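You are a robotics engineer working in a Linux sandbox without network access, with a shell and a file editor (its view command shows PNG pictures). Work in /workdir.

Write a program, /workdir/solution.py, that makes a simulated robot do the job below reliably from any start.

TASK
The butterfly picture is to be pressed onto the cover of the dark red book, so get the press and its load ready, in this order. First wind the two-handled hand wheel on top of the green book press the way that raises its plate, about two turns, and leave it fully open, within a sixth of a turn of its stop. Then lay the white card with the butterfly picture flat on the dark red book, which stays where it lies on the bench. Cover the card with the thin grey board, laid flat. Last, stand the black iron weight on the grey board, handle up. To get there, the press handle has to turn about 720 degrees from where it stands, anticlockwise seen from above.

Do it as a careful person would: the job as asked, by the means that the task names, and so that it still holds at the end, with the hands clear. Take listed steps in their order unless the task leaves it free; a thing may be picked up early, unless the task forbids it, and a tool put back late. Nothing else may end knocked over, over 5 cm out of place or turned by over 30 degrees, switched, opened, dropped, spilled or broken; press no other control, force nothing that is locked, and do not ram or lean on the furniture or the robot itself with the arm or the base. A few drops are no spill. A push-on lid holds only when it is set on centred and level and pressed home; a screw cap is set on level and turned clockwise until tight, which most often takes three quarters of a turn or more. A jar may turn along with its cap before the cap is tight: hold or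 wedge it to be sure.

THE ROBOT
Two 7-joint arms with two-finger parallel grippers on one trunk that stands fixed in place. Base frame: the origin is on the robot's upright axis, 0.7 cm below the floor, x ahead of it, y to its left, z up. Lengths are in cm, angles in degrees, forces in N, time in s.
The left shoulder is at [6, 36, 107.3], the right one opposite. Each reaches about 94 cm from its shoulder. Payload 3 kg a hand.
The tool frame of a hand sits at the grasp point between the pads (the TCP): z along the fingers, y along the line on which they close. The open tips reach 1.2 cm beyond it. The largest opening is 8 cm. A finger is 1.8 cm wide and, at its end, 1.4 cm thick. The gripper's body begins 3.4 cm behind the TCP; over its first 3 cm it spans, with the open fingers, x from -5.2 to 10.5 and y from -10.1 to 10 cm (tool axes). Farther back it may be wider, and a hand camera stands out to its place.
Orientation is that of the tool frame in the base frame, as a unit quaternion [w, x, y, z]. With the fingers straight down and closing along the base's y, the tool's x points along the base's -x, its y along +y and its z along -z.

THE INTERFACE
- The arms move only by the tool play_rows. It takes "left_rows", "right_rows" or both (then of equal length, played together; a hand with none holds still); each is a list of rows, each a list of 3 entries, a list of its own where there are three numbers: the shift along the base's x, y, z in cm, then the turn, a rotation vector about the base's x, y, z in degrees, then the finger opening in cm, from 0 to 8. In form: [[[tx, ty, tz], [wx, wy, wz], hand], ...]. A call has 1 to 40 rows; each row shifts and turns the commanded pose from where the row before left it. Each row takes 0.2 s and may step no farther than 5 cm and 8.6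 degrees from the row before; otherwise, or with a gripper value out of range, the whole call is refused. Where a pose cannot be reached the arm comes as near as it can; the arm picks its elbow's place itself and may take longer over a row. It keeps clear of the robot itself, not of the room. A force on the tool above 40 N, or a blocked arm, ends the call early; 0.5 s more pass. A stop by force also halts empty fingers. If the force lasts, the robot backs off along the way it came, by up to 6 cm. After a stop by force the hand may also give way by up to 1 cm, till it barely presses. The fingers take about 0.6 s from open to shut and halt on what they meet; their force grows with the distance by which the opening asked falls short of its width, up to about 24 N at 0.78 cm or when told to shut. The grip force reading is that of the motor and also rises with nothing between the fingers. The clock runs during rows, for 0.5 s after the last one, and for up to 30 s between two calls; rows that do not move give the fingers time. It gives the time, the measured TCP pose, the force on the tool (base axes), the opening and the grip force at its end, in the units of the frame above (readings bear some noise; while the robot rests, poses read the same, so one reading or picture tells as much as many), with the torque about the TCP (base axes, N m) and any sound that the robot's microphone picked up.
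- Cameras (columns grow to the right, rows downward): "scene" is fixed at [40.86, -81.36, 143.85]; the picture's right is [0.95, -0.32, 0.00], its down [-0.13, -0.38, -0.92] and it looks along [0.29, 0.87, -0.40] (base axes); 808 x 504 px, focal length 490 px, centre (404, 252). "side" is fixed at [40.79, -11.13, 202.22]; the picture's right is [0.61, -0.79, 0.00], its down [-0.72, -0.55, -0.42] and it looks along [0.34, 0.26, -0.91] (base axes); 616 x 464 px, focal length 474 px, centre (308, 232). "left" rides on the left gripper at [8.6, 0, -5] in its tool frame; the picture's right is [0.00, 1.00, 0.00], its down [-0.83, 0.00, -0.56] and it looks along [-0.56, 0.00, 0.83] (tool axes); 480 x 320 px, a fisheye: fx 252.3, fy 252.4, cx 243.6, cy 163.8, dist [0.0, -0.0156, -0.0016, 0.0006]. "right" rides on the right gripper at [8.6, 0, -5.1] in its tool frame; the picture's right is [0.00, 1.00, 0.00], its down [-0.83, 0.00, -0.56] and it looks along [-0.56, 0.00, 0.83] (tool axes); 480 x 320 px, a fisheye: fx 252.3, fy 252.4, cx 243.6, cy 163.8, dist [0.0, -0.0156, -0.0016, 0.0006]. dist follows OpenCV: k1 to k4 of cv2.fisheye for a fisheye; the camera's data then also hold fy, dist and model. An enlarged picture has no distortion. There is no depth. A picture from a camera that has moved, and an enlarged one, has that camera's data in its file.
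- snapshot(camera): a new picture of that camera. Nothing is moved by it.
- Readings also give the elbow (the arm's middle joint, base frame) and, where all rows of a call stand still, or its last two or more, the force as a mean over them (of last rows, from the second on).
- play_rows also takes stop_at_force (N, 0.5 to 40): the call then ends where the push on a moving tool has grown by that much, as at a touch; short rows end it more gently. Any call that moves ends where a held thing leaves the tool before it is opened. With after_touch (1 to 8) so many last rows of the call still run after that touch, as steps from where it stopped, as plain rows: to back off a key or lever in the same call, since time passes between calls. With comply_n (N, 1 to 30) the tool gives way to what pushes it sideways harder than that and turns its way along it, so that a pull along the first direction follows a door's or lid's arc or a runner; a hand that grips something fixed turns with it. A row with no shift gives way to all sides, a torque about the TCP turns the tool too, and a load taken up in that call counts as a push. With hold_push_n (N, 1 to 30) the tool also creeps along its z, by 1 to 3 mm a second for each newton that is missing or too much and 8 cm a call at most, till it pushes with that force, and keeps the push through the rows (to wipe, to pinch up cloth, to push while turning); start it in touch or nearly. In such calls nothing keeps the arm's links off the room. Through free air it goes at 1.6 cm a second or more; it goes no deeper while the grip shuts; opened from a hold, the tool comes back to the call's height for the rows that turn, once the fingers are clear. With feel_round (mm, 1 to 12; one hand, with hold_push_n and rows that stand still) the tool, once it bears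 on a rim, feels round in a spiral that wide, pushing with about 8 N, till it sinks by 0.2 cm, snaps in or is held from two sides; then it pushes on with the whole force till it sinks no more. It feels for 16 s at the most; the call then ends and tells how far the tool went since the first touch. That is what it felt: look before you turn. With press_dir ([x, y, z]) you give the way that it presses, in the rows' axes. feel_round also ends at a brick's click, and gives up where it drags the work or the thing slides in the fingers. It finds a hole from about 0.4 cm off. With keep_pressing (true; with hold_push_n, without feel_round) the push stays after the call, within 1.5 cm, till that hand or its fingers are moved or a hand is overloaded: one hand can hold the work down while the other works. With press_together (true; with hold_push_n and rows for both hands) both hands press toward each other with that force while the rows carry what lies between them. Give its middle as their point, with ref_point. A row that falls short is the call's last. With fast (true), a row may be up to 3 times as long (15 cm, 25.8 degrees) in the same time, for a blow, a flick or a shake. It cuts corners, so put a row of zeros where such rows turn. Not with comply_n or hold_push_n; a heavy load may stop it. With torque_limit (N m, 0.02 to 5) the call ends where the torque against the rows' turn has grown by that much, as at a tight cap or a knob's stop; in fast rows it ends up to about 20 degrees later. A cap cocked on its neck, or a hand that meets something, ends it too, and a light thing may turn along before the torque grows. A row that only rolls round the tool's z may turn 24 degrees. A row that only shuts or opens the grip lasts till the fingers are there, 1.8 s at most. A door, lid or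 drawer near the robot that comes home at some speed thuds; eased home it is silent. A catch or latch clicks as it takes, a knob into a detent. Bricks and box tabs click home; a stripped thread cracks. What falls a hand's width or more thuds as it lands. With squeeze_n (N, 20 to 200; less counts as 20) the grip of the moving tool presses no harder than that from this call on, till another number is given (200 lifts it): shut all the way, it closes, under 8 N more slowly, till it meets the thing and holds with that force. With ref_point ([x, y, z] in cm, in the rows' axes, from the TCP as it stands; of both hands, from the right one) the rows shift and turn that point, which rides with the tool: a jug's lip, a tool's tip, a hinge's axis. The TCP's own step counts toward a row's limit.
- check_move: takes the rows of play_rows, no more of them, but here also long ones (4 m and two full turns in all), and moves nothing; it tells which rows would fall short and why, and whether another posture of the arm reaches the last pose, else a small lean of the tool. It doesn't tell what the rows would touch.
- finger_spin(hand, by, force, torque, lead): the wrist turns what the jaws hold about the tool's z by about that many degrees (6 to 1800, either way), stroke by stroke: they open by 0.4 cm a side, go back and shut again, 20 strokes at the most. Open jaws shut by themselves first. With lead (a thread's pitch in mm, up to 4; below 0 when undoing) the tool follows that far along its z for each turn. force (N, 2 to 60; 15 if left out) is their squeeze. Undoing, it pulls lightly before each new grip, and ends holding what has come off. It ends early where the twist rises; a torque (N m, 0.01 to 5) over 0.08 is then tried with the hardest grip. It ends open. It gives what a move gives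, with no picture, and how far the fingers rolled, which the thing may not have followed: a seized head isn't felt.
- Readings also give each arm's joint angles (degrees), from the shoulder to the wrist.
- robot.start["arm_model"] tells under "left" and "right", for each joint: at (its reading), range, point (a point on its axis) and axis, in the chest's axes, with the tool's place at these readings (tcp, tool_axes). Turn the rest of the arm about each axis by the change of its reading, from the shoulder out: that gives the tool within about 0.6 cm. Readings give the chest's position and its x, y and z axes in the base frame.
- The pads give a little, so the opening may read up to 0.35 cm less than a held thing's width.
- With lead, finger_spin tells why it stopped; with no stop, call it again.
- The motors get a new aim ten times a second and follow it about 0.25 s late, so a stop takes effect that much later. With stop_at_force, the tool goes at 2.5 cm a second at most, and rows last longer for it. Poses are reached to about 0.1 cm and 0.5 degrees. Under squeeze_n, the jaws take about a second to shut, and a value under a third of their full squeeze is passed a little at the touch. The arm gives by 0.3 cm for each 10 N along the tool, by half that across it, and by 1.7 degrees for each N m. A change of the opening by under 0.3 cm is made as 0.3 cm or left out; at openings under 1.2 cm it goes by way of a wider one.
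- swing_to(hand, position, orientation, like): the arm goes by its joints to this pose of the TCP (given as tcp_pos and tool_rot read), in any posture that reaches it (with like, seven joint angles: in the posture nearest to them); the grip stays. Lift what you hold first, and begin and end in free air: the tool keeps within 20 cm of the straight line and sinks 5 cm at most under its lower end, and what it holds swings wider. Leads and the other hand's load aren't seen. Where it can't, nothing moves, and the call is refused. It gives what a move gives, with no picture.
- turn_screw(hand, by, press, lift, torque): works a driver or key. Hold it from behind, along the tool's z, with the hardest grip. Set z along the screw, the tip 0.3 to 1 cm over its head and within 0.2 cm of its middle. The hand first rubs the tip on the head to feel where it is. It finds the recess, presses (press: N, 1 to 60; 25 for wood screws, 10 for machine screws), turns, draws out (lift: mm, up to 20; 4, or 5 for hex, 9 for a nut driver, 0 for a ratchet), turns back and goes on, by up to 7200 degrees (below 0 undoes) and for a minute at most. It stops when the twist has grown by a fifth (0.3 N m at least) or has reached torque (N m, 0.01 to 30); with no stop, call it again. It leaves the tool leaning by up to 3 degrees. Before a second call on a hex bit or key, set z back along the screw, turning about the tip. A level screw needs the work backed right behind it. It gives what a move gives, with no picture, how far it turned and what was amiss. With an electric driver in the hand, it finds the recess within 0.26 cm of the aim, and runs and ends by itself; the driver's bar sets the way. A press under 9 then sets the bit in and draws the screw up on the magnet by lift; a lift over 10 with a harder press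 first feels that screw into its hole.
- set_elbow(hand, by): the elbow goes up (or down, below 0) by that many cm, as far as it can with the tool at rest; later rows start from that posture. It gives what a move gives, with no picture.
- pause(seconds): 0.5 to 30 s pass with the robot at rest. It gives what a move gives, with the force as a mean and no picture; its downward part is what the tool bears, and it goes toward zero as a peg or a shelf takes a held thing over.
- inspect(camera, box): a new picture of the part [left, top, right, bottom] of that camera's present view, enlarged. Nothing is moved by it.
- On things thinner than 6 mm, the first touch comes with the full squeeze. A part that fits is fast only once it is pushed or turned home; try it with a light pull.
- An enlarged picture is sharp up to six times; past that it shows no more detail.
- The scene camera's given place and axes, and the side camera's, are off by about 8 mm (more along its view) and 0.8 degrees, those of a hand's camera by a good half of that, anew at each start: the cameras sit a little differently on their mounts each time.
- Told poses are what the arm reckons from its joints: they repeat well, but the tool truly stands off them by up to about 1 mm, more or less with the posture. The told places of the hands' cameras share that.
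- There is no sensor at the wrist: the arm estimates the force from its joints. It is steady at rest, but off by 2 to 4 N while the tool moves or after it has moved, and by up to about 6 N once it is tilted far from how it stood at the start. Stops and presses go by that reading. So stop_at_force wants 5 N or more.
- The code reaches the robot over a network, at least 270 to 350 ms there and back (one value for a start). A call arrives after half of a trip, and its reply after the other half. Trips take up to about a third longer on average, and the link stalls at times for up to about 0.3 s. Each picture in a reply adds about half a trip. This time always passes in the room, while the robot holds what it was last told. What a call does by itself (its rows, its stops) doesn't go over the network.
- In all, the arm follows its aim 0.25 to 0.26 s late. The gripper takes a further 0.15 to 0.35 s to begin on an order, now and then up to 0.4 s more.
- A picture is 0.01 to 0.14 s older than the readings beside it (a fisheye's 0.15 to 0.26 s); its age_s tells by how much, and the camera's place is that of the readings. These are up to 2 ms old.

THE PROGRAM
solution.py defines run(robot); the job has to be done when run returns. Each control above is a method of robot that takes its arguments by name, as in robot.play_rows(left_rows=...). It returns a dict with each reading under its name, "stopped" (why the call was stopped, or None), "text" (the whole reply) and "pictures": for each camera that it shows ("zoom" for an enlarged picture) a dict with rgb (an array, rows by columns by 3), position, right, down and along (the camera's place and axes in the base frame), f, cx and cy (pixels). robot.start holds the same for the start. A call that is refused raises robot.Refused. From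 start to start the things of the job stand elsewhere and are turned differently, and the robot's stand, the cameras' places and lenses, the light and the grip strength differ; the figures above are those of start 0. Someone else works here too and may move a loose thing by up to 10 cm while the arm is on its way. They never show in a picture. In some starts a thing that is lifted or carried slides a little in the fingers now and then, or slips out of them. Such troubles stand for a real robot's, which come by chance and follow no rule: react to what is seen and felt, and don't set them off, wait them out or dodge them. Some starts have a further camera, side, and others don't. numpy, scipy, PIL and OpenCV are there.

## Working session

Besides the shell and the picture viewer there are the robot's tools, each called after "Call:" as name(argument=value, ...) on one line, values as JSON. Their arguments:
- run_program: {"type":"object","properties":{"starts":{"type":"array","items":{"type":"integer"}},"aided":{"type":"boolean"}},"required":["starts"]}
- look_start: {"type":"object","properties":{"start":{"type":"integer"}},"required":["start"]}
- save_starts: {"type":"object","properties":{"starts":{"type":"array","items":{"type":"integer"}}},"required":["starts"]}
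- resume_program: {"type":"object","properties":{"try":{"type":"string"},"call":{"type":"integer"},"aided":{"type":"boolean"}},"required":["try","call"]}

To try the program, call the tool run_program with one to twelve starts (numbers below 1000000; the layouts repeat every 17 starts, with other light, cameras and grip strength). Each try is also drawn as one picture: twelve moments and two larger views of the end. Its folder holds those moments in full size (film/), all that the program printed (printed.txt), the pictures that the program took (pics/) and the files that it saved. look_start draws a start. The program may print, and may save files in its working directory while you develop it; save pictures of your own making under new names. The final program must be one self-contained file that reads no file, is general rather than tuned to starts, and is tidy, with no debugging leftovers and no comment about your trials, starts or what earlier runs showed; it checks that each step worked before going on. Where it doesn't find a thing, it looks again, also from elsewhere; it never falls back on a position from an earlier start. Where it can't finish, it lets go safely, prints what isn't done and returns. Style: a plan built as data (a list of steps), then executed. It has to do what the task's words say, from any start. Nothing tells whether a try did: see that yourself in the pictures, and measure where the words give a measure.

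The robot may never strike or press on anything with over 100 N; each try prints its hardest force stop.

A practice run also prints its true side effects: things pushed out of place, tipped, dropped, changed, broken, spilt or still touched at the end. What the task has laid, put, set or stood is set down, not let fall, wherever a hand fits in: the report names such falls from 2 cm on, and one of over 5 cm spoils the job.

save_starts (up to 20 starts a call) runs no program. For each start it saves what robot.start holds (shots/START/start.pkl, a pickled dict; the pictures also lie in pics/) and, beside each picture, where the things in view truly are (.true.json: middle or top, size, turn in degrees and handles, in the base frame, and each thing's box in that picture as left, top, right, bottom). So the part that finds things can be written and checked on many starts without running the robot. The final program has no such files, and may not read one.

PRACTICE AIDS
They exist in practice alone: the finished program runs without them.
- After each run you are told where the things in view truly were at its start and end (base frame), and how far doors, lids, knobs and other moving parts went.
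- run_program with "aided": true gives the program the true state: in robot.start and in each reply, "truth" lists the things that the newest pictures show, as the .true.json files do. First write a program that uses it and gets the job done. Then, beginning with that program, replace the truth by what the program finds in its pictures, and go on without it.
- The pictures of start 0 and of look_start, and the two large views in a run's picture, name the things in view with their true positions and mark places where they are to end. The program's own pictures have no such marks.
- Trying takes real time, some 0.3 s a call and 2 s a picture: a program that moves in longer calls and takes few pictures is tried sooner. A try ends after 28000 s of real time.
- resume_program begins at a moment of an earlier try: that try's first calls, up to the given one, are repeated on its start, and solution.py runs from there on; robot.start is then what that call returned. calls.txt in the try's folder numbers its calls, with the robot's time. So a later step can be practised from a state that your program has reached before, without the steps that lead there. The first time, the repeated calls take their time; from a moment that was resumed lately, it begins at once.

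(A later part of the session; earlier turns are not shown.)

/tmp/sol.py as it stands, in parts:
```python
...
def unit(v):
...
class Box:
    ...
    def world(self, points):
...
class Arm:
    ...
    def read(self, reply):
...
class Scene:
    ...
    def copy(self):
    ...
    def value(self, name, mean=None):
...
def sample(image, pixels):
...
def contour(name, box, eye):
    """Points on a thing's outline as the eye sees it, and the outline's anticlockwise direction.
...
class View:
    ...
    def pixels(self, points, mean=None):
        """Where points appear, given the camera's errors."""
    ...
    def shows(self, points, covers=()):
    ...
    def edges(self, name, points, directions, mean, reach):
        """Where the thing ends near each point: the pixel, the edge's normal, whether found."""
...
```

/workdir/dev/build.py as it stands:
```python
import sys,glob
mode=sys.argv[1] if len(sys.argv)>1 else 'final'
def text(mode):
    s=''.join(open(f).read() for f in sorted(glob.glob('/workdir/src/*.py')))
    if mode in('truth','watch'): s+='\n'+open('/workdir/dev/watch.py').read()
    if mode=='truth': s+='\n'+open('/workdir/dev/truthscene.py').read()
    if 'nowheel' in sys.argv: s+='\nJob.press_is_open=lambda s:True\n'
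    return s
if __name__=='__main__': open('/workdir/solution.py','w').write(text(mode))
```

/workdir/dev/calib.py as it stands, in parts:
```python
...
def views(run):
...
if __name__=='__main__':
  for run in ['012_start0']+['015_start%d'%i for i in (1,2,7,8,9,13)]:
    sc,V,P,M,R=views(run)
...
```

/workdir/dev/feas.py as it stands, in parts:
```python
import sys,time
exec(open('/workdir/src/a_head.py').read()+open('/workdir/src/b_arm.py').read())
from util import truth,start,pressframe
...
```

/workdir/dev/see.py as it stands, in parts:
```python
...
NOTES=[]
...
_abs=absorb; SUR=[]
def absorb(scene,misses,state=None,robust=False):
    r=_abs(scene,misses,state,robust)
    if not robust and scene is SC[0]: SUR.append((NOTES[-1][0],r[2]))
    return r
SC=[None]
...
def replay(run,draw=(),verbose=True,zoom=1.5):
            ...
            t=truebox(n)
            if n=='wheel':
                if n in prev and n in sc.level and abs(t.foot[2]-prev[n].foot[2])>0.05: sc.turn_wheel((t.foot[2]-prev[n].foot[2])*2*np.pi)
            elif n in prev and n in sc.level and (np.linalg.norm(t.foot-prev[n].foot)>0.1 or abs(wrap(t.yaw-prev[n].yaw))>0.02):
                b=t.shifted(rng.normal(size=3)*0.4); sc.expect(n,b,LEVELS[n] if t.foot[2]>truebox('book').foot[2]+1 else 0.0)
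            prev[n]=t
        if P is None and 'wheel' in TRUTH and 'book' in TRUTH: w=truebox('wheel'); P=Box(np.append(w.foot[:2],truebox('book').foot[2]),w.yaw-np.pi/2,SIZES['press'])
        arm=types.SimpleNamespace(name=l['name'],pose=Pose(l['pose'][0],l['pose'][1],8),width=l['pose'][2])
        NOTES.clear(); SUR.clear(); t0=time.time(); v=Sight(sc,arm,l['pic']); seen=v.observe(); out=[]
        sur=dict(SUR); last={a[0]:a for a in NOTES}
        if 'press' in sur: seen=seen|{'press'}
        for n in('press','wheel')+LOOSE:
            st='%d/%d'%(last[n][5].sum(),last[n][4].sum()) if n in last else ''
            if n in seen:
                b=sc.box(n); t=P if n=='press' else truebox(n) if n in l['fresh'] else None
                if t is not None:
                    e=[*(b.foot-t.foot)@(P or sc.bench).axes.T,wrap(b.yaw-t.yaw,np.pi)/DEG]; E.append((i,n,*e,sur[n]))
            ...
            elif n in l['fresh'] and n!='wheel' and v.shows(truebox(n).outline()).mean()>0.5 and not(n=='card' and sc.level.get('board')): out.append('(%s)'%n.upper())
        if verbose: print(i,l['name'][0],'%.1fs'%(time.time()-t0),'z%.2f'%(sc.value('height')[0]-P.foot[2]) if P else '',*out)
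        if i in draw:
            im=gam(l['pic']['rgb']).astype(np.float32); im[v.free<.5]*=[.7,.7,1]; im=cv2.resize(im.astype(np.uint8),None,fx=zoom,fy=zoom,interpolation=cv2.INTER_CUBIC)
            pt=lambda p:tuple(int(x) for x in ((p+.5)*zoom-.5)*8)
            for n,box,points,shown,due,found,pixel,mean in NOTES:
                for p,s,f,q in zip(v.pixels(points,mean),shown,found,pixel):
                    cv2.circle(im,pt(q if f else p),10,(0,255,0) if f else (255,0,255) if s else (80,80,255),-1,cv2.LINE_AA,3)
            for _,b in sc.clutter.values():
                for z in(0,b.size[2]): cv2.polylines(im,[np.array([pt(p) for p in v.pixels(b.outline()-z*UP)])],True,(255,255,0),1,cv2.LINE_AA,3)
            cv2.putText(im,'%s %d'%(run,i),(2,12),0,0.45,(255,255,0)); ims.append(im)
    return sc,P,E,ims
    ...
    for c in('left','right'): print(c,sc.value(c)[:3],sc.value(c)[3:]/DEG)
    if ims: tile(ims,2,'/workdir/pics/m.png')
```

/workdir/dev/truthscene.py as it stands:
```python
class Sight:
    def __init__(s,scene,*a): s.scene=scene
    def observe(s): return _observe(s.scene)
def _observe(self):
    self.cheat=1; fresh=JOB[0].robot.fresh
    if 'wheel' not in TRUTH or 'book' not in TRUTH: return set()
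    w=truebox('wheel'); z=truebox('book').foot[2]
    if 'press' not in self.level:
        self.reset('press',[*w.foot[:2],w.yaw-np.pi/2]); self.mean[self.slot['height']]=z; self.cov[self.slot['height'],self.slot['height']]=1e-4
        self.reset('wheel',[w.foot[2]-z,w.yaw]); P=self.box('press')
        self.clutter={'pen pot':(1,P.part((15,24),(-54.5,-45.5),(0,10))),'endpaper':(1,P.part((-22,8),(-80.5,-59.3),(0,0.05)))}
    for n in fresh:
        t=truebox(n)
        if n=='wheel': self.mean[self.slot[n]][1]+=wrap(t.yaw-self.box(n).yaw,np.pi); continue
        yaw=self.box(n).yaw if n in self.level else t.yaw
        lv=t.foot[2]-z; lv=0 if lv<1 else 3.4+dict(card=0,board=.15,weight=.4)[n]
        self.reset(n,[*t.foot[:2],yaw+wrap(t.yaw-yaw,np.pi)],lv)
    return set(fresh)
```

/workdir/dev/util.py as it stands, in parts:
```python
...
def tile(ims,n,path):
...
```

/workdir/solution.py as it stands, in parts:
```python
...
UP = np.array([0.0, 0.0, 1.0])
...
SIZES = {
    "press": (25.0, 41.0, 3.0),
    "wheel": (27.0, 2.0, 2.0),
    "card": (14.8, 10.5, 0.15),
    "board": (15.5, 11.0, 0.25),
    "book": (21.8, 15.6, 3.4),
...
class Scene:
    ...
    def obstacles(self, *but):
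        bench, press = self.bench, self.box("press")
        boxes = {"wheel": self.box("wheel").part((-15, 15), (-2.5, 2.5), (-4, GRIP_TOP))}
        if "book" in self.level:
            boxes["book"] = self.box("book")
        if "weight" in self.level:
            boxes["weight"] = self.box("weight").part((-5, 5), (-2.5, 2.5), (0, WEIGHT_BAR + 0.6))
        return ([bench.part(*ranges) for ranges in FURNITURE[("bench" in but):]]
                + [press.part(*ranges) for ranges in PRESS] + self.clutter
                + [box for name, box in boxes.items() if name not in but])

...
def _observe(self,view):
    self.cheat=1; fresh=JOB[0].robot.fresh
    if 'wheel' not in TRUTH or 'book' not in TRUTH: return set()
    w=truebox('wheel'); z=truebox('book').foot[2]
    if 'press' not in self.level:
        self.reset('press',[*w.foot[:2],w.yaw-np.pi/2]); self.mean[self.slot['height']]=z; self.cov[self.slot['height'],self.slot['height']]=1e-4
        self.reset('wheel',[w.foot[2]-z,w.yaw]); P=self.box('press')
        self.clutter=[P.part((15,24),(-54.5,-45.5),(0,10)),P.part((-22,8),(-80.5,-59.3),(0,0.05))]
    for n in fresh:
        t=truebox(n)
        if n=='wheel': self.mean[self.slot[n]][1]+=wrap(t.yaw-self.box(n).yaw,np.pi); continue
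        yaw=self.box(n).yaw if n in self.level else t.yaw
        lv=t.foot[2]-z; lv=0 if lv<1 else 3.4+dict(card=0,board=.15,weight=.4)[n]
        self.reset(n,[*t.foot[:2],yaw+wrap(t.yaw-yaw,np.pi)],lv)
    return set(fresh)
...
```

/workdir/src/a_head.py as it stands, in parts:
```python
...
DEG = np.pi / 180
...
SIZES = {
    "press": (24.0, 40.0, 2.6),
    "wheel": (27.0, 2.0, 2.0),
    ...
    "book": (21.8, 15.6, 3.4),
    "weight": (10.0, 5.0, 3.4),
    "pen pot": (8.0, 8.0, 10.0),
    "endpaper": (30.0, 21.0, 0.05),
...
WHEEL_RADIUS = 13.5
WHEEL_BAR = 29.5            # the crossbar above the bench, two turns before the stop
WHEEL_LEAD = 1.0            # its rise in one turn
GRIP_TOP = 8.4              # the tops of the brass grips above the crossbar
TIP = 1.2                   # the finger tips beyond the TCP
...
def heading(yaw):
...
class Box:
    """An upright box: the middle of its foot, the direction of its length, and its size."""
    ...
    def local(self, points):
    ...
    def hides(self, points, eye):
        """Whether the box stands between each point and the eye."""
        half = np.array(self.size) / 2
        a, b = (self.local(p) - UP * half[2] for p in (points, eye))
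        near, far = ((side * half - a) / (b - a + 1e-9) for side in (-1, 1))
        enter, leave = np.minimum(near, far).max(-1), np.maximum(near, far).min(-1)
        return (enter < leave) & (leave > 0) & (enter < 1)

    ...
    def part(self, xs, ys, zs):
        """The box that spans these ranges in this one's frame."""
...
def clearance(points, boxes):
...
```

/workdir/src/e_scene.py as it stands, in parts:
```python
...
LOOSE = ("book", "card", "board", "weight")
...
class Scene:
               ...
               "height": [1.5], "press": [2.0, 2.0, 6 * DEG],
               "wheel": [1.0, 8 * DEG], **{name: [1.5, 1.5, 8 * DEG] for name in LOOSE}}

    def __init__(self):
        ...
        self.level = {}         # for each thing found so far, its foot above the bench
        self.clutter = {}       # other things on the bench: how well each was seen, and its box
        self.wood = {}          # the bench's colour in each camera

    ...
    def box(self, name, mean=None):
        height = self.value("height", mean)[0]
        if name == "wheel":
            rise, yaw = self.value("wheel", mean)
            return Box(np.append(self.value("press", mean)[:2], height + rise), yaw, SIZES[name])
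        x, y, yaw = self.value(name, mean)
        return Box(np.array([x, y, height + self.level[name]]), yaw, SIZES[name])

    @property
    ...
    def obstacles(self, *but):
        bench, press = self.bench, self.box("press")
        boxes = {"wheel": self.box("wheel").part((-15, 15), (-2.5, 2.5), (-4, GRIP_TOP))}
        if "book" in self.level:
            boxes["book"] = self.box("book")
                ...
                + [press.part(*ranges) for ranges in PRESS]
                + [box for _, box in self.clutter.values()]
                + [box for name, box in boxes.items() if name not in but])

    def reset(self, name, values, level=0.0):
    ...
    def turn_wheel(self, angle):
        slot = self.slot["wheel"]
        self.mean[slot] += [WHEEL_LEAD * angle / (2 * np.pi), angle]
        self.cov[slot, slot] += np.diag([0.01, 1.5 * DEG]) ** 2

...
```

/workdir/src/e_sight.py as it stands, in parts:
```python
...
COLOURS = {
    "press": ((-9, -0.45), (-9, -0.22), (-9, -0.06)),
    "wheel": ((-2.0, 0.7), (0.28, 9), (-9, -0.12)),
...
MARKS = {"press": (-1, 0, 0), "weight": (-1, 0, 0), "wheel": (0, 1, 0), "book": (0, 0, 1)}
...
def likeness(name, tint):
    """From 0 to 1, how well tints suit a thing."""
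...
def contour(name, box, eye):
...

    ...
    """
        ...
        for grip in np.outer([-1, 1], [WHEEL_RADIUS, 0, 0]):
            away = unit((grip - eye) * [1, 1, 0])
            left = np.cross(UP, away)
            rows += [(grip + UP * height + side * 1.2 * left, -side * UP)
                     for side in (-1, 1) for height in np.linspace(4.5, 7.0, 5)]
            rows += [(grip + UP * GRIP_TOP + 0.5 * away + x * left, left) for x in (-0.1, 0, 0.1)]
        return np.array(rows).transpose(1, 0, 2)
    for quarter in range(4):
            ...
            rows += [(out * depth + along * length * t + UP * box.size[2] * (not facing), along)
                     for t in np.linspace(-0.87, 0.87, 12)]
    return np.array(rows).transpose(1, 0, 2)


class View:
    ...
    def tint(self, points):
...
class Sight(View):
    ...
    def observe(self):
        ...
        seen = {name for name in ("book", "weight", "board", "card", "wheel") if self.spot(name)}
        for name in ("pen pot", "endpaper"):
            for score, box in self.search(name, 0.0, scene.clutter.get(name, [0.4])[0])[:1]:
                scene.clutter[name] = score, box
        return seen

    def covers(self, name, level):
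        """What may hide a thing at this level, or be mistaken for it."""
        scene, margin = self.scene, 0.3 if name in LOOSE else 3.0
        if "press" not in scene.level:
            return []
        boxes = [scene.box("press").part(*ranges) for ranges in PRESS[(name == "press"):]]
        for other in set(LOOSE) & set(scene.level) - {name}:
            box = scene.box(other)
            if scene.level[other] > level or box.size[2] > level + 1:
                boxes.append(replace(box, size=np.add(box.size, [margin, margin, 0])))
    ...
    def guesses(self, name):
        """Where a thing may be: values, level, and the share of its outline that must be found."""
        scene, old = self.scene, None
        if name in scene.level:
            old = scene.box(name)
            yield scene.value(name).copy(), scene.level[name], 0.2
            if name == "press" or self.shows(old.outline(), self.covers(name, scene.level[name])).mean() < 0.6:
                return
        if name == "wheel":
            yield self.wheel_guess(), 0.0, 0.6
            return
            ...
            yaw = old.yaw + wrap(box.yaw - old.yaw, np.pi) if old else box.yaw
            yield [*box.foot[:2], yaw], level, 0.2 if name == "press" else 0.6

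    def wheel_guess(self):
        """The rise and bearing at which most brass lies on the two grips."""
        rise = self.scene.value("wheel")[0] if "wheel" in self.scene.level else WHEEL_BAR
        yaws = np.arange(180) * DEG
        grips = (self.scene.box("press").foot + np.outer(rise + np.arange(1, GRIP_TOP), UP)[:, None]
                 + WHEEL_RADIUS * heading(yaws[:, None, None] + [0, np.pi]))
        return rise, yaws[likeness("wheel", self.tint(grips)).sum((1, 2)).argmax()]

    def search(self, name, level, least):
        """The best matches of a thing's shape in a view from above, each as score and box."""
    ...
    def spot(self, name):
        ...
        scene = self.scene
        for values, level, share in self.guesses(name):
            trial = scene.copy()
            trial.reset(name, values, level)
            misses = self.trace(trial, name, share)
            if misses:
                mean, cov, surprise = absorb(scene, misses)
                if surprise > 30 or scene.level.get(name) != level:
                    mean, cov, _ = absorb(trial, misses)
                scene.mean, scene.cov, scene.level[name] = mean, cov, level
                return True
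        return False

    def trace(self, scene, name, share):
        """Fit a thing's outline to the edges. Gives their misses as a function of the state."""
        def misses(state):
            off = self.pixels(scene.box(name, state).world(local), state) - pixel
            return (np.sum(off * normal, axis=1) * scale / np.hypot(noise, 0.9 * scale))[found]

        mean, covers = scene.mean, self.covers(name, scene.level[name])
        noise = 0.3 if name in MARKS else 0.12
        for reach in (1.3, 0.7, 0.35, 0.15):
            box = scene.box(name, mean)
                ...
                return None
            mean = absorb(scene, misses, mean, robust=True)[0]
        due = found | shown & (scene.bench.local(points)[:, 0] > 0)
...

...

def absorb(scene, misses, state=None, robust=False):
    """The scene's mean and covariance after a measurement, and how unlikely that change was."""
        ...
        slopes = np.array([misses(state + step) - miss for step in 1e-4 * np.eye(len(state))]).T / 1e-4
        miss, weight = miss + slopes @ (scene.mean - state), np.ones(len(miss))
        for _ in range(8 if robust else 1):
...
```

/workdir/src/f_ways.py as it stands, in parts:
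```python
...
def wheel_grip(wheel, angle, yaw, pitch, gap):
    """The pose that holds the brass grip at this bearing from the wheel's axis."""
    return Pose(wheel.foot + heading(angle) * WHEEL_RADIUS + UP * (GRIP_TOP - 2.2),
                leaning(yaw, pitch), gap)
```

```bash
cd /workdir && python - <<'E'
s=open('src/e_sight.py').read()
s=s.replace('''    "press": ((-9, -0.45), (-9, -0.22), (-9, -0.06)),''','''    "press": ((-9, -0.45), (-9, -0.2), (-9, 0.03)),''')
s=s.replace('''                     for t in np.linspace(-0.87, 0.87, 12)]
    return np.array(rows).transpose(1, 0, 2)
''','''                     for t in np.linspace(-0.87, 0.87, 12)]
    return np.array([row for row in rows if name != "press" or row[0][0] < 0]).transpose(1, 0, 2)
''')
s=s.replace('''        """Where a thing may be: values, level, and the share of its outline that must be found."""
        scene, old = self.scene, None
''','''        """Where a thing may be: values, level, leeway, and the share of its outline to be found."""
        scene, old, leeway = self.scene, None, 3.0 if name == "press" else 1.3
''')
s=s.replace('''            yield scene.value(name).copy(), scene.level[name], 0.2
''','''            for reach in (0.35, leeway):
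                yield scene.value(name).copy(), scene.level[name], reach, 0.2
''')
s=s.replace("yield self.wheel_guess(), 0.0, 0.6","yield self.wheel_guess(), 0.0, leeway, 0.6")
s=s.replace('''level, 0.2 if name == "press" else 0.6''','''level, leeway, 0.5 if name == "press" else 0.6''')
s=s.replace("for values, level, share in self.guesses","for values, level, leeway, share in self.guesses").replace("self.trace(trial, name, share)","self.trace(trial, name, leeway, share)").replace("def trace(self, scene, name, share)","def trace(self, scene, name, leeway, share)")
s=s.replace("for reach in (1.3, 0.7, 0.35, 0.15):","for reach in [r for r in (3.0, 2.0, 1.3, 0.7, 0.35, 0.15) if r <= leeway]:")
open('src/e_sight.py','w').write(s)
E
cd dev; export OMP_NUM_THREADS=1; python see.py 012_start0 7 23 30 8
```

```text
0 l 1.4s z0.20 pre 24/24[-0.40 -1.04 0.2]!1652 (WHE 13/13) boo 23/23[-0.34 -0.43 -0.4]!1967 car 48/48[-0.17 -0.47 -0.1]!2862 boa 48/48[-0.26 -0.39 0.3]!2848 wei 47/48[-0.19 -0.58 0.2]!2912
1 r 0.3s z-0.22 pre 12/12[-0.43 -0.81 0.4] boo 15/16[-0.36 -0.30 0.1] car 48/48[-0.22 -0.33 0.1] boa 48/48[-0.09 -0.30 0.6] wei 42/48[0.02 -0.41 0.0]
2 r 0.3s z-0.13 boo 25/25[-0.20 -0.20 0.1] boa 48/48[-0.01 -0.17 0.5] wei 45/48[0.10 -0.23 -0.1]
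3 r 0.3s z-0.17 boo 15/15[-0.12 0.04 0.1] car 31/32[-0.08 0.08 0.1] boa 33/33[0.05 0.05 0.5] wei 45/48[0.17 0.00 -0.2]
4 r 0.3s z-0.18 pre 10/10[-0.32 -0.37 0.4] boo 15/15[-0.10 0.04 0.1] car 48/48[-0.09 0.09 0.1] boa 48/48[0.06 0.04 0.5] wei 47/48[0.19 -0.00 0.1]
5 l 0.3s z-0.14 boo 21/21[-0.07 0.05 0.1] car 39/40[-0.04 0.08 0.1] boa 27/32[0.06 0.01 0.5] wei 48/48[0.20 -0.03 0.1]
6 l 0.2s z-0.15 pre 7/12[-0.29 -0.44 0.3] boo 22/23[-0.08 0.03 0.1] car 48/48[-0.03 0.04 0.1]
7 l 0.3s z-0.15 pre 9/12[-0.29 -0.44 0.3] boo 23/23[-0.07 0.04 0.1] car 48/48[-0.03 0.06 0.0] boa 48/48[0.06 -0.07 0.5] wei 44/48[0.21 -0.10 0.2]
8 l 0.3s z0.34 (WHE 8/26) boo 8/8[-0.05 0.02 -0.0] wei 37/48[0.26 -0.10 0.2]
9 l 0.6s z0.35 (WHE 13/26) boo 8/8[-0.06 0.01 -0.1] (WEI 28/48)
10 l 0.3s z0.50 (WHE 14/26) boo 8/8[-0.06 0.00 -0.1] wei 35/46[0.28 -0.09 0.2]
11 l 0.3s z0.56 (WHE 13/26) boo 8/8[-0.06 -0.01 -0.2] wei 37/48[0.30 -0.07 0.2]
12 l 0.3s z0.61 pre 7/9[-0.34 -0.38 0.5] boo 12/12[-0.03 0.02 -0.2] car 48/48[-0.05 0.08 0.2] boa 27/30[0.15 -0.10 0.6] wei 41/48[0.34 -0.07 0.2]
13 l 0.6s z0.65 pre 12/13[-0.35 -0.35 0.6] boo 11/12[-0.02 0.03 -0.1] car 48/48[-0.06 0.10 0.2] boa 23/23[0.17 -0.11 0.5] (WEI 25/48)
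14 l 0.3s z0.68 (PRE 3/4) boo 9/9[0.00 0.05 -0.2] car 48/48[-0.17 0.18 0.4] boa 26/28[0.19 -0.13 0.5] wei 46/48[0.40 -0.09 0.2]
15 r 0.1s z0.34 pre 13/14[-0.36 -0.38 0.5] car 48/48[-0.25 0.13 0.4]
16 r 0.1s z0.32 boo 25/25[-0.07 0.03 -0.1] car 48/48[-0.18 0.00 0.7]
17 r 0.3s z0.21 pre 5/5[-0.35 -0.42 0.5] boo 26/27[-0.06 -0.00 -0.1] car 48/48[0.01 -0.03 0.6] boa 48/48[0.11 -0.14 0.5] wei 45/48[0.30 -0.12 0.1]
18 r 0.3s z0.18 boo 38/38[-0.05 -0.01 -0.1] car 48/48[-0.02 0.01 0.5] boa 46/48[0.11 -0.15 0.5] wei 43/48[0.30 -0.12 0.2]
19 r 0.3s z0.17 boo 38/39[-0.04 -0.01 -0.1] car 48/48[-0.01 0.02 0.5] boa 48/48[0.10 -0.15 0.6] wei 44/48[0.30 -0.13 0.3]
20 r 0.3s z0.17 boo 39/39[-0.03 -0.01 -0.1] car 48/48[0.01 0.06 0.5] boa 44/48[0.10 -0.16 0.6] wei 42/48[0.30 -0.13 0.3]
21 r 0.3s z0.17 boo 39/39[-0.03 -0.01 -0.0] car 48/48[0.02 0.07 0.4] boa 48/48[0.10 -0.15 0.6] wei 43/48[0.30 -0.13 0.3]
22 r 0.3s z0.17 boo 39/39[-0.02 -0.01 -0.0] car 44/48[0.11 0.04 0.5] boa 44/48[0.10 -0.15 0.6] wei 41/48[0.30 -0.13 0.3]
23 r 0.3s z0.19 (BOO 4/5) car 43/44[0.11 0.01 0.5] boa 48/48[0.10 -0.14 0.5] wei 46/48[0.29 -0.12 0.3]
24 r 0.3s z0.18 (BOO 3/3) car 26/27[0.11 0.01 0.6] boa 48/48[0.02 -0.16 0.0] wei 46/48[0.29 -0.12 0.3]
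25 l 0.3s z0.09 boa 48/48[0.06 -0.10 -0.1] wei 32/34[0.28 -0.08 0.3]
26 l 0.3s z0.07 boo 18/19[-0.01 0.03 -0.1] (CAR 15/15) boa 48/48[0.12 0.02 -0.2] wei 38/40[0.26 -0.08 0.3]
27 r 0.4s z0.07 boo 18/18[-0.00 0.02 -0.1] (CAR 16/16) boa 48/48[0.09 0.02 -0.1] wei 45/48[0.26 -0.08 0.3]
28 r 0.3s z0.07 boo 33/38[-0.00 0.02 -0.1] boa 48/48[0.04 0.04 -0.0] wei 41/48[0.26 -0.08 0.3]
29 r 0.6s z0.08 boo 22/22[-0.01 0.02 -0.1] boa 41/42[0.00 0.07 -0.0] (WEI 17/48)
30 r 0.2s z0.08 pre 11/11[-0.30 -0.42 0.4] boo 26/26[-0.02 0.03 -0.1] boa 46/48[-0.01 0.09 -0.1] wei 35/48[-0.14 0.04 0.2]
left [ 0.36 -0.06  0.11] [-0.1  -0.07 -0.38]
right [ 0.29 -0.13 -0.58] [-0.54 -0.43  0.14]
```

View /workdir/pics/m.png

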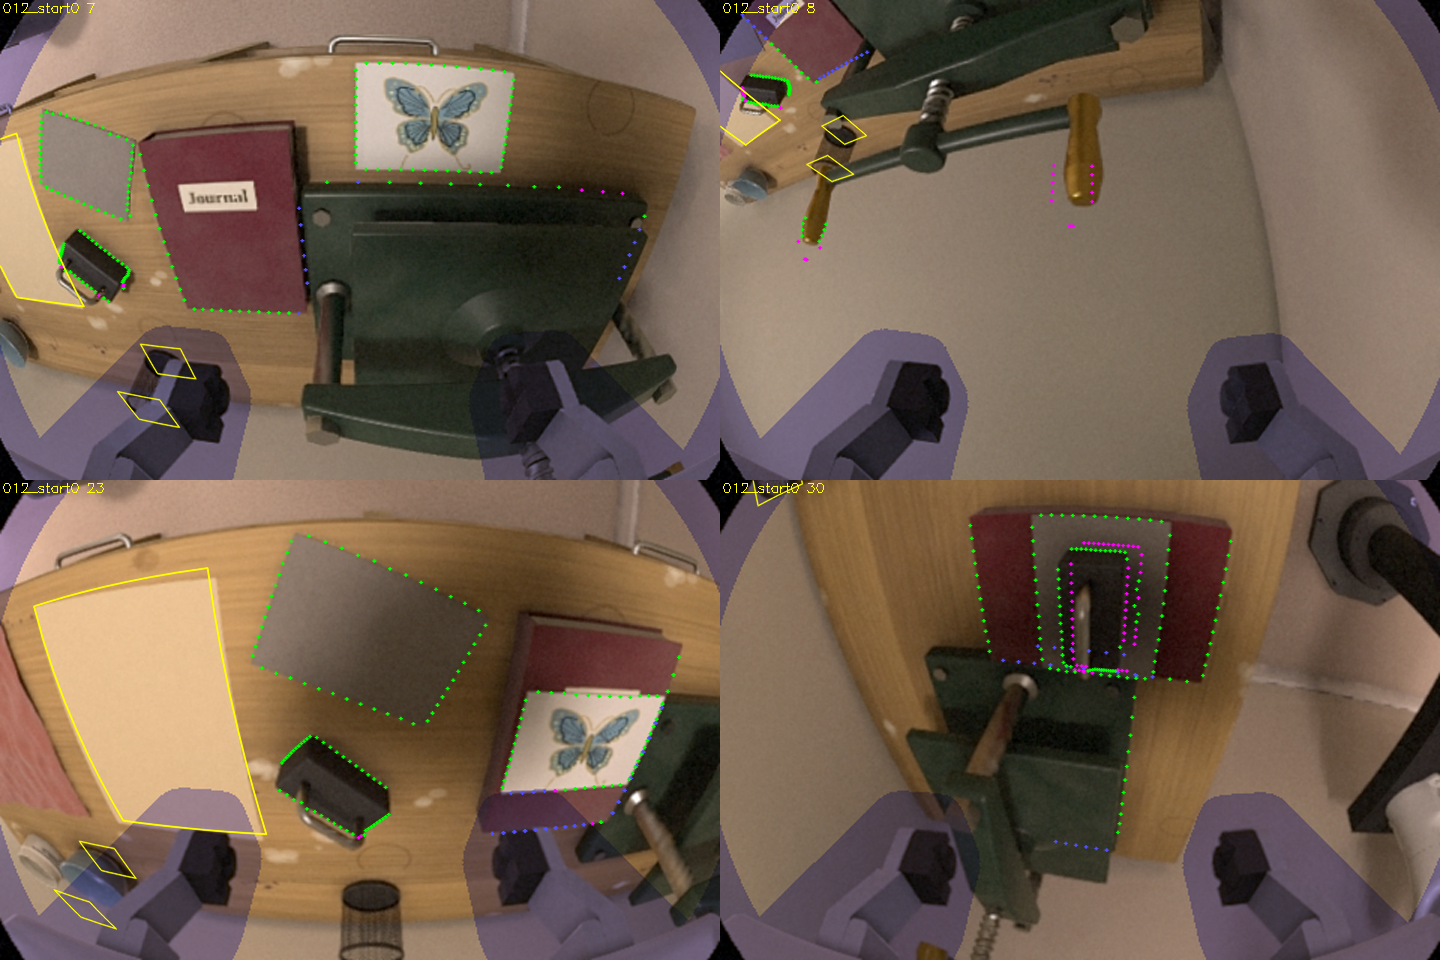

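```bash
cd /workdir/dev; export OMP_NUM_THREADS=1; cat > a.py <<'E'
from calib import *
D=[views(run) for run in ['012_start0']+['015_start%d'%i for i in (1,2,7,8,9,13)]]
for n,x in(('press',[24.,40,2.6,0,0]),('weight',[10,5,3.4,0,0]),('book',[21.8,15.6,3.4,0,0])):
    x=np.array(x); x0=x.copy()
    for reach in(.6,.4,.3):
        M=[]
        for sc,V,P,_,_ in D:
            for v in V:
                b=P if n=='press' else v.T.get(n)
                if b is None or np.linalg.norm(b.foot-v.eye)>80: continue
                loc,d=contour(n,b,v.eye); pts=b.world(loc*x[:3]/x0[:3]+[*x[3:],0])
                px,nr,f=v.edges(n,pts,d@b.axes,None,reach); f&=v.shows(pts,[replace(v.T[o],size=np.add(SIZES[o],[3,3,0])) for o in('book','weight') if o in v.T and o!=n and b.foot[2]<P.foot[2]+1])
                if f.sum()>5: M.append((v,b,f,px,nr,loc,d))
        def res(x):
            return np.concatenate([(np.sum((v.pixels(b.world(loc*x[:3]/x0[:3]+[*x[3:],0]))-px)*nr,1)*np.linalg.norm(b.foot-v.eye)/252)[f] for v,b,f,px,nr,loc,d in M])
        x=least_squares(res,x,loss='cauchy',f_scale=.1).x
    r=res(x); print(n,x,len(r),np.percentile(r,[5,25,50,75,95]))
    K=np.concatenate([((np.round(np.arctan2(d[:,1],d[:,0])/np.pi*2)-1)%4*2+(loc[:,2]>.01))[f] for v,b,f,px,nr,loc,d in M])
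    print('   ',*[('s%d %s'%(k//2,'top' if k%2 else 'low'),int((K==k).sum()),np.percentile(r[K==k],[25,50,75]).round(2).tolist()) for k in range(8) if (K==k).any()])
ims=[]
for (sc,V,P,_,_),idx in((D[0],(8,11)),(D[2],(11,)),(D[3],(14,16))):
  for i in idx:
   v=V[i]; w=v.T['wheel']
   for sgn in(-1,1):
    g=w.world([sgn*13.5,0,0]); left=np.cross(UP,unit((g-v.eye)*[1,1,0])); Z,X=np.meshgrid(np.arange(10,-3,-.025),np.arange(-2.,2.,.025),indexing='ij')
    im=gam(sample(v.rgb,v.pixels(g+Z[...,None]*UP+X[...,None]*left))); im[::40,::5]=(0,255,255); im[::5,[30,80,130]]=(0,255,255); im[400]=(255,0,0); ims.append(im)
tile(ims,10,'/workdir/pics/m.png')
E
python a.py
```

```text
press [26.3  39.69  2.57  0.92  0.03] 1436 [-0.32 -0.09  0.    0.1   0.3 ]
    ('s1 top', 100, [-0.05, -0.0, 0.05]) ('s2 low', 1076, [-0.09, 0.01, 0.12]) ('s2 top', 41, [-0.39, -0.38, -0.37]) ('s3 low', 122, [-0.04, 0.04, 0.14]) ('s3 top', 97, [-0.08, -0.03, 0.02])
weight [9.72 4.67 3.36 0.   0.03] 5411 [-0.19 -0.06  0.01  0.08  0.19]
    ('s0 low', 803, [-0.02, 0.04, 0.11]) ('s0 top', 576, [-0.12, -0.04, 0.01]) ('s1 low', 257, [-0.05, 0.03, 0.11]) ('s1 top', 1158, [-0.07, 0.0, 0.07]) ('s2 low', 369, [0.01, 0.08, 0.15]) ('s2 top', 792, [-0.08, -0.02, 0.04]) ('s3 low', 972, [-0.04, 0.02, 0.06]) ('s3 top', 484, [-0.1, -0.02, 0.08])
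book [21.81 15.64  3.29  0.   -0.02] 4100 [-0.14 -0.04 -0.    0.04  0.13]
    ('s0 low', 94, [-0.04, -0.0, 0.03]) ('s0 top', 581, [-0.04, -0.01, 0.04]) ('s1 low', 63, [-0.05, 0.01, 0.13]) ('s1 top', 935, [-0.04, 0.0, 0.05]) ('s2 low', 8, [0.24, 0.25, 0.25]) ('s2 top', 1535, [-0.04, -0.0, 0.03]) ('s3 low', 41, [-0.07, 0.02, 0.08]) ('s3 top', 843, [-0.07, -0.0, 0.04])
```

View /workdir/pics/m.png

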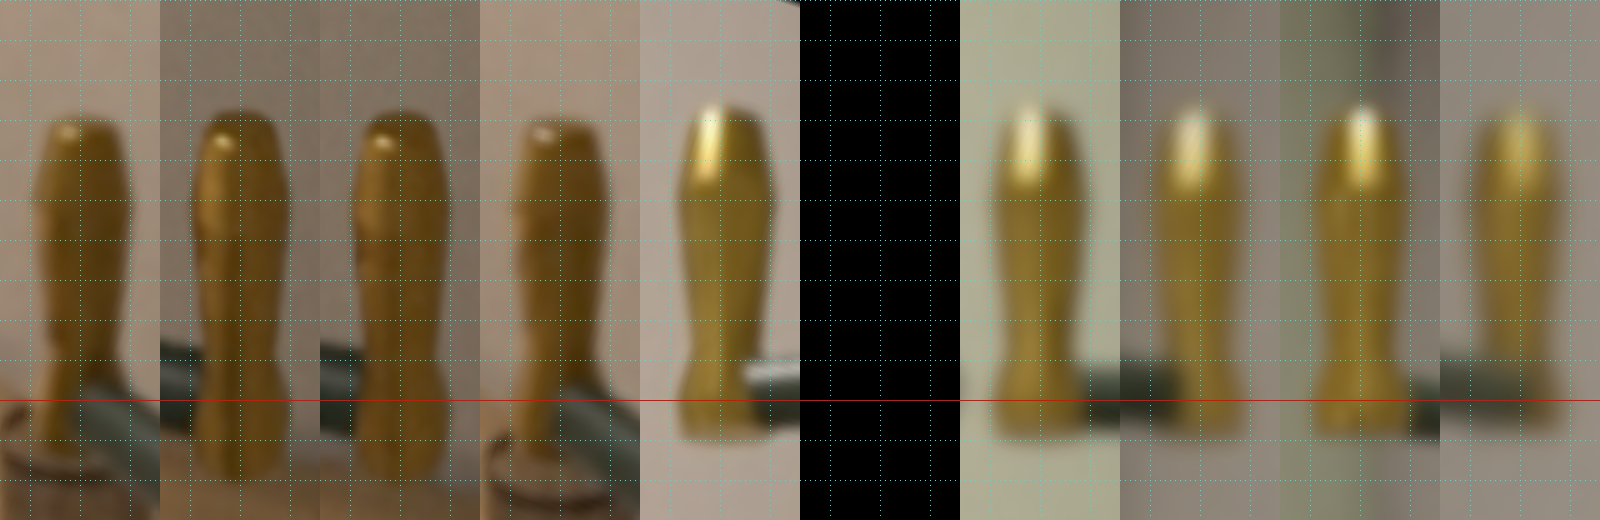

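```bash
cd /workdir && python - <<'E'
s=open('src/a_head.py').read()
s=s.replace('"press": (24.0, 40.0, 2.6)','"press": (24.3, 39.8, 2.6)').replace('"weight": (10.0, 5.0, 3.4)','"weight": (9.75, 4.7, 3.4)').replace("GRIP_TOP = 8.4","GRIP_TOP = 7.2")
s=s.replace("(leave > 0)","(leave > 0.002)")
open('src/a_head.py','w').write(s)
s=open('src/f_ways.py').read()
s=s.replace('GRIP_TOP - 2.2','GRIP_TOP - 1.3'); open('src/f_ways.py','w').write(s)
s=open('src/e_scene.py').read()
s=s.replace('"wheel": [1.0, 8 * DEG]','"wheel": [1.0, 1.0, 1.0, 8 * DEG]')
s=s.replace('''        height = self.value("height", mean)[0]
        if name == "wheel":
            rise, yaw = self.value("wheel", mean)
            return Box(np.append(self.value("press", mean)[:2], height + rise), yaw, SIZES[name])
        x, y, yaw = self.value(name, mean)
        return Box(np.array([x, y, height + self.level[name]]), yaw, SIZES[name])
''','''        *place, yaw = self.value(name, mean)
        if name != "wheel":
            place.append(self.value("height", mean)[0] + self.level[name])
        return Box(np.array(place), yaw, SIZES[name])
''')
s=s.replace('''        boxes = {"wheel": self.box("wheel").part((-15, 15), (-2.5, 2.5), (-4, GRIP_TOP))}
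''','''        boxes = {"wheel": press.part((-15, 15), (-15, 15), (WHEEL_BAR - 4, WHEEL_BAR + GRIP_TOP))}
        if "wheel" in self.level:
            boxes["wheel"] = self.box("wheel").part((-15, 15), (-2.5, 2.5), (-4, GRIP_TOP + 0.5))
''')
s=s.replace("+= [WHEEL_LEAD * angle / (2 * np.pi), angle]","+= [0, 0, WHEEL_LEAD * angle / (2 * np.pi), angle]").replace("np.diag([0.01, 1.5 * DEG])","np.diag([0, 0, 0.01, 1.5 * DEG])")
open('src/e_scene.py','w').write(s)
s=open('src/e_sight.py').read()
s=s.replace('''            away = unit((grip - eye) * [1, 1, 0])
            left = np.cross(UP, away)
            rows += [(grip + UP * height + side * 1.2 * left, -side * UP)
                     for side in (-1, 1) for height in np.linspace(4.5, 7.0, 5)]
            rows += [(grip + UP * GRIP_TOP + 0.5 * away + x * left, left) for x in (-0.1, 0, 0.1)]
''','''            left = unit(np.cross(UP, grip - eye))
            rows += [(grip + UP * height + side * 1.18 * left, -side * UP)
                     for side in (-1, 1) for height in np.linspace(3.3, 5.7, 5)]
            rows += [(grip + UP * GRIP_TOP + x * left, left) for x in (-0.2, 0, 0.2)]
''')
s=s.replace('''        """The rise and bearing at which most brass lies on the two grips."""
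        rise = self.scene.value("wheel")[0] if "wheel" in self.scene.level else WHEEL_BAR
        yaws = np.arange(180) * DEG
        grips = (self.scene.box("press").foot + np.outer(rise + np.arange(1, GRIP_TOP), UP)[:, None]
                 + WHEEL_RADIUS * heading(yaws[:, None, None] + [0, np.pi]))
        return rise, yaws[likeness("wheel", self.tint(grips)).sum((1, 2)).argmax()]
''','''        """The wheel's place, and the bearing at which most brass lies on its two grips."""
        hub = old.foot if old else self.scene.box("press").foot + UP * WHEEL_BAR
        yaws = (old.yaw if old else 0) + np.arange(-90, 90) * DEG
        grips = (hub + np.outer(np.arange(GRIP_TOP), UP)[:, None]
                 + WHEEL_RADIUS * heading(yaws[:, None, None] + [0, np.pi]))
        return *hub, yaws[likeness("wheel", self.tint(grips)).sum((1, 2)).argmax()]
''').replace("def wheel_guess(self)","def wheel_guess(self, old)").replace("self.wheel_guess(), 0.0, leeway, 0.6","self.wheel_guess(old), 0.0, leeway, 0.42")
s=s.replace('leeway = self.scene, None, 3.0 if name == "press" else 1.3','leeway = self.scene, None, 1.3 if name in LOOSE else 3.0')
s=s.replace('''        for name in ("pen pot", "endpaper"):
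            for score, box in self.search(name, 0.0, scene.clutter.get(name, [0.4])[0])[:1]:
                scene.clutter[name] = score, box
        return seen
''','''        return seen

    def note_clutter(self):
        """Record the other things on the bench that the hands and loads should keep off."""
        scene = self.scene
        for name, least in (("pot", 0.45), ("endpaper", 0.75)):
            for _, box in self.search(name, 0.0, least):
                known = [scene.box(other) for other in scene.level if other != "wheel"]
                if clearance(box.foot, known + scene.clutter) > 2:
                    scene.clutter.append(box)
''').replace('"pen pot"','"pot"')
s=s.replace('''                mean, cov, surprise = absorb(scene, misses)
                if surprise > 30 or scene.level.get(name) != level:
                    mean, cov, _ = absorb(trial, misses)
''','''                moved = scene.level.get(name) != level or absorb(scene, misses)[2] > 30
                mean, cov, _ = absorb(trial if moved else scene, misses, TRUST.get(name, 1.0))
''')
s=s.replace('''        noise = 0.3 if name in MARKS else 0.12
''','').replace("np.hypot(noise, 0.9 * scale)","np.hypot(0.15, 0.9 * scale)")
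s=s.replace("absorb(scene, misses, mean, robust=True)","absorb(scene, misses, state=mean, robust=True)")
s=s.replace("def absorb(scene, misses, state=None","def absorb(scene, misses, trust=1.0, state=None").replace("np.ones(len(miss))","np.full(len(miss), trust)")
s=s.replace('''LABEL = ''','''TRUST = {"press": 0.1, "weight": 0.08, "book": 0.3}     # bevels and shadows blur their outlines
LABEL = ''')
open('src/e_sight.py','w').write(s)
s=open('src/e_scene.py').read()
s=s.replace("self.clutter = {}       # other things on the bench: how well each was seen, and its box","self.clutter = []       # other things on the bench").replace("\n                + [box for _, box in self.clutter.values()]\n"," + self.clutter\n")
open('src/e_scene.py','w').write(s)
s=open('src/a_head.py').read().replace('"pen pot"','"pot"'); open('src/a_head.py','w').write(s)
s=open('dev/truthscene.py').read()
s=s.replace("{'pen pot':(1,P.part((15,24),(-54.5,-45.5),(0,10))),'endpaper':(1,P.part((-22,8),(-80.5,-59.3),(0,0.05)))}","[P.part((15,24),(-54.5,-45.5),(0,10)),P.part((-22,8),(-80.5,-59.3),(0,0.05))]").replace("[w.foot[2]-z,w.yaw]","[*w.foot,w.yaw]").replace("self.mean[self.slot[n]][1]+=","self.mean[self.slot[n]][3]+=").replace("    def observe(s)","    def note_clutter(s): pass\n    def observe(s)")
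open('dev/truthscene.py','w').write(s)
s=open('dev/see.py').read()
s=s.replace("for _,b in sc.clutter.values()","for b in sc.clutter").replace("seen=v.observe();","seen=v.observe(); 2<=i<8 and v.note_clutter();")
s=s.replace('''def absorb(scene,misses,state=None,robust=False):
    r=_abs(scene,misses,state,robust)
    if not robust and scene is SC[0]: SUR.append((NOTES[-1][0],r[2]))''','''def absorb(scene,misses,*a,**k):
    r=_abs(scene,misses,*a,**k)
    if not k and NOTES[-1][0] not in dict(SUR): SUR.append((NOTES[-1][0],r[2]))''')
s=s.replace("    if ims: tile","    print('clutter',*[(b.size[2],P.local(b.foot)[:2]) for b in sc.clutter])\n    if ims: tile")
open('dev/see.py','w').write(s)
E
cd dev; export OMP_NUM_THREADS=1; python see.py 012_start0 | cut -c1-230 | sed -n '1p;8,14p;31,40p'; python see.py 015_start7 | cut -c1-230
```

```text
0 l 1.3s z0.13 pre 24/24[-0.30 -0.87 0.1] whe 13/13[0.02 -0.39 z0.17 -5.6] boo 23/23[-0.51 -0.25 -0.5] car 48/48[-0.25 -0.29 -0.2] boa 48/48[-0.45 -0.16 0.1] wei 48/48[-0.43 -0.34 -3.7]
0 l 1.3s z0.41 pre 24/24[-1.61 -1.15 0.1] whe 13/13[-0.16 0.09 z0.86 -12.2] boo 23/23[-2.02 0.72 -0.0] (CAR 21/48) boa 43/48[-1.75 0.71 0.1] wei 34/48[-1.84 0.36 0.7]
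1 r 0.5s z0.46 pre 5/10[-1.80 -1.42 -0.3] boo 21/24[-2.02 0.58 -0.0] (CAR 18/41) boa 47/48[-1.89 0.36 0.3] wei 42/42[-1.98 0.04 0.3]
2 r 0.6s z0.54 boo 16/20[-0.96 -0.12 0.8] car 48/48[-0.85 -0.35 -0.2] boa 24/26[-0.72 -0.30 0.3]Traceback (most recent call last):
  File "/workdir/dev/see.py", line 63, in <module>
    sc,P,E,ims=replay(A[0],list(map(int,A[1:])),not os.environ.get('Q'))
               ~~~~~~^^^^^^^^^^^^^^^^^^^^^^^^^^^^^^^^^^^^^^^^^^^^^^^^^^^
  File "/workdir/dev/see.py", line 38, in replay
    NOTES.clear(); SUR.clear(); t0=time.time(); v=Sight(sc,arm,l['pic']); seen=v.observe(); 2<=i<8 and v.note_clutter(); out=[]
                                                                                                       ~~~~~~~~~~~~~~^^
  File "/tmp/sol.py", line 657, in note_clutter
    known = [scene.box(other) for other in scene.level if other != "wheel"]
             ~~~~~~~~~^^^^^^^
  File "/tmp/sol.py", line 454, in box
    return Box(np.array(place), yaw, SIZES[name])
                                     ~~~~~^^^^^^
KeyError: 'shake'
Traceback (most recent call last):
  File "/workdir/dev/see.py", line 63, in <module>
    sc,P,E,ims=replay(A[0],list(map(int,A[1:])),not os.environ.get('Q'))
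               ~~~~~~^^^^^^^^^^^^^^^^^^^^^^^^^^^^^^^^^^^^^^^^^^^^^^^^^^^
  File "/workdir/dev/see.py", line 38, in replay
    NOTES.clear(); SUR.clear(); t0=time.time(); v=Sight(sc,arm,l['pic']); seen=v.observe(); 2<=i<8 and v.note_clutter(); out=[]
                                                                                                       ~~~~~~~~~~~~~~^^
  File "/tmp/sol.py", line 657, in note_clutter
    known = [scene.box(other) for other in scene.level if other != "wheel"]
             ~~~~~~~~~^^^^^^^
  File "/tmp/sol.py", line 454, in box
    return Box(np.array(place), yaw, SIZES[name])
                                     ~~~~~^^^^^^
KeyError: 'shake'
```

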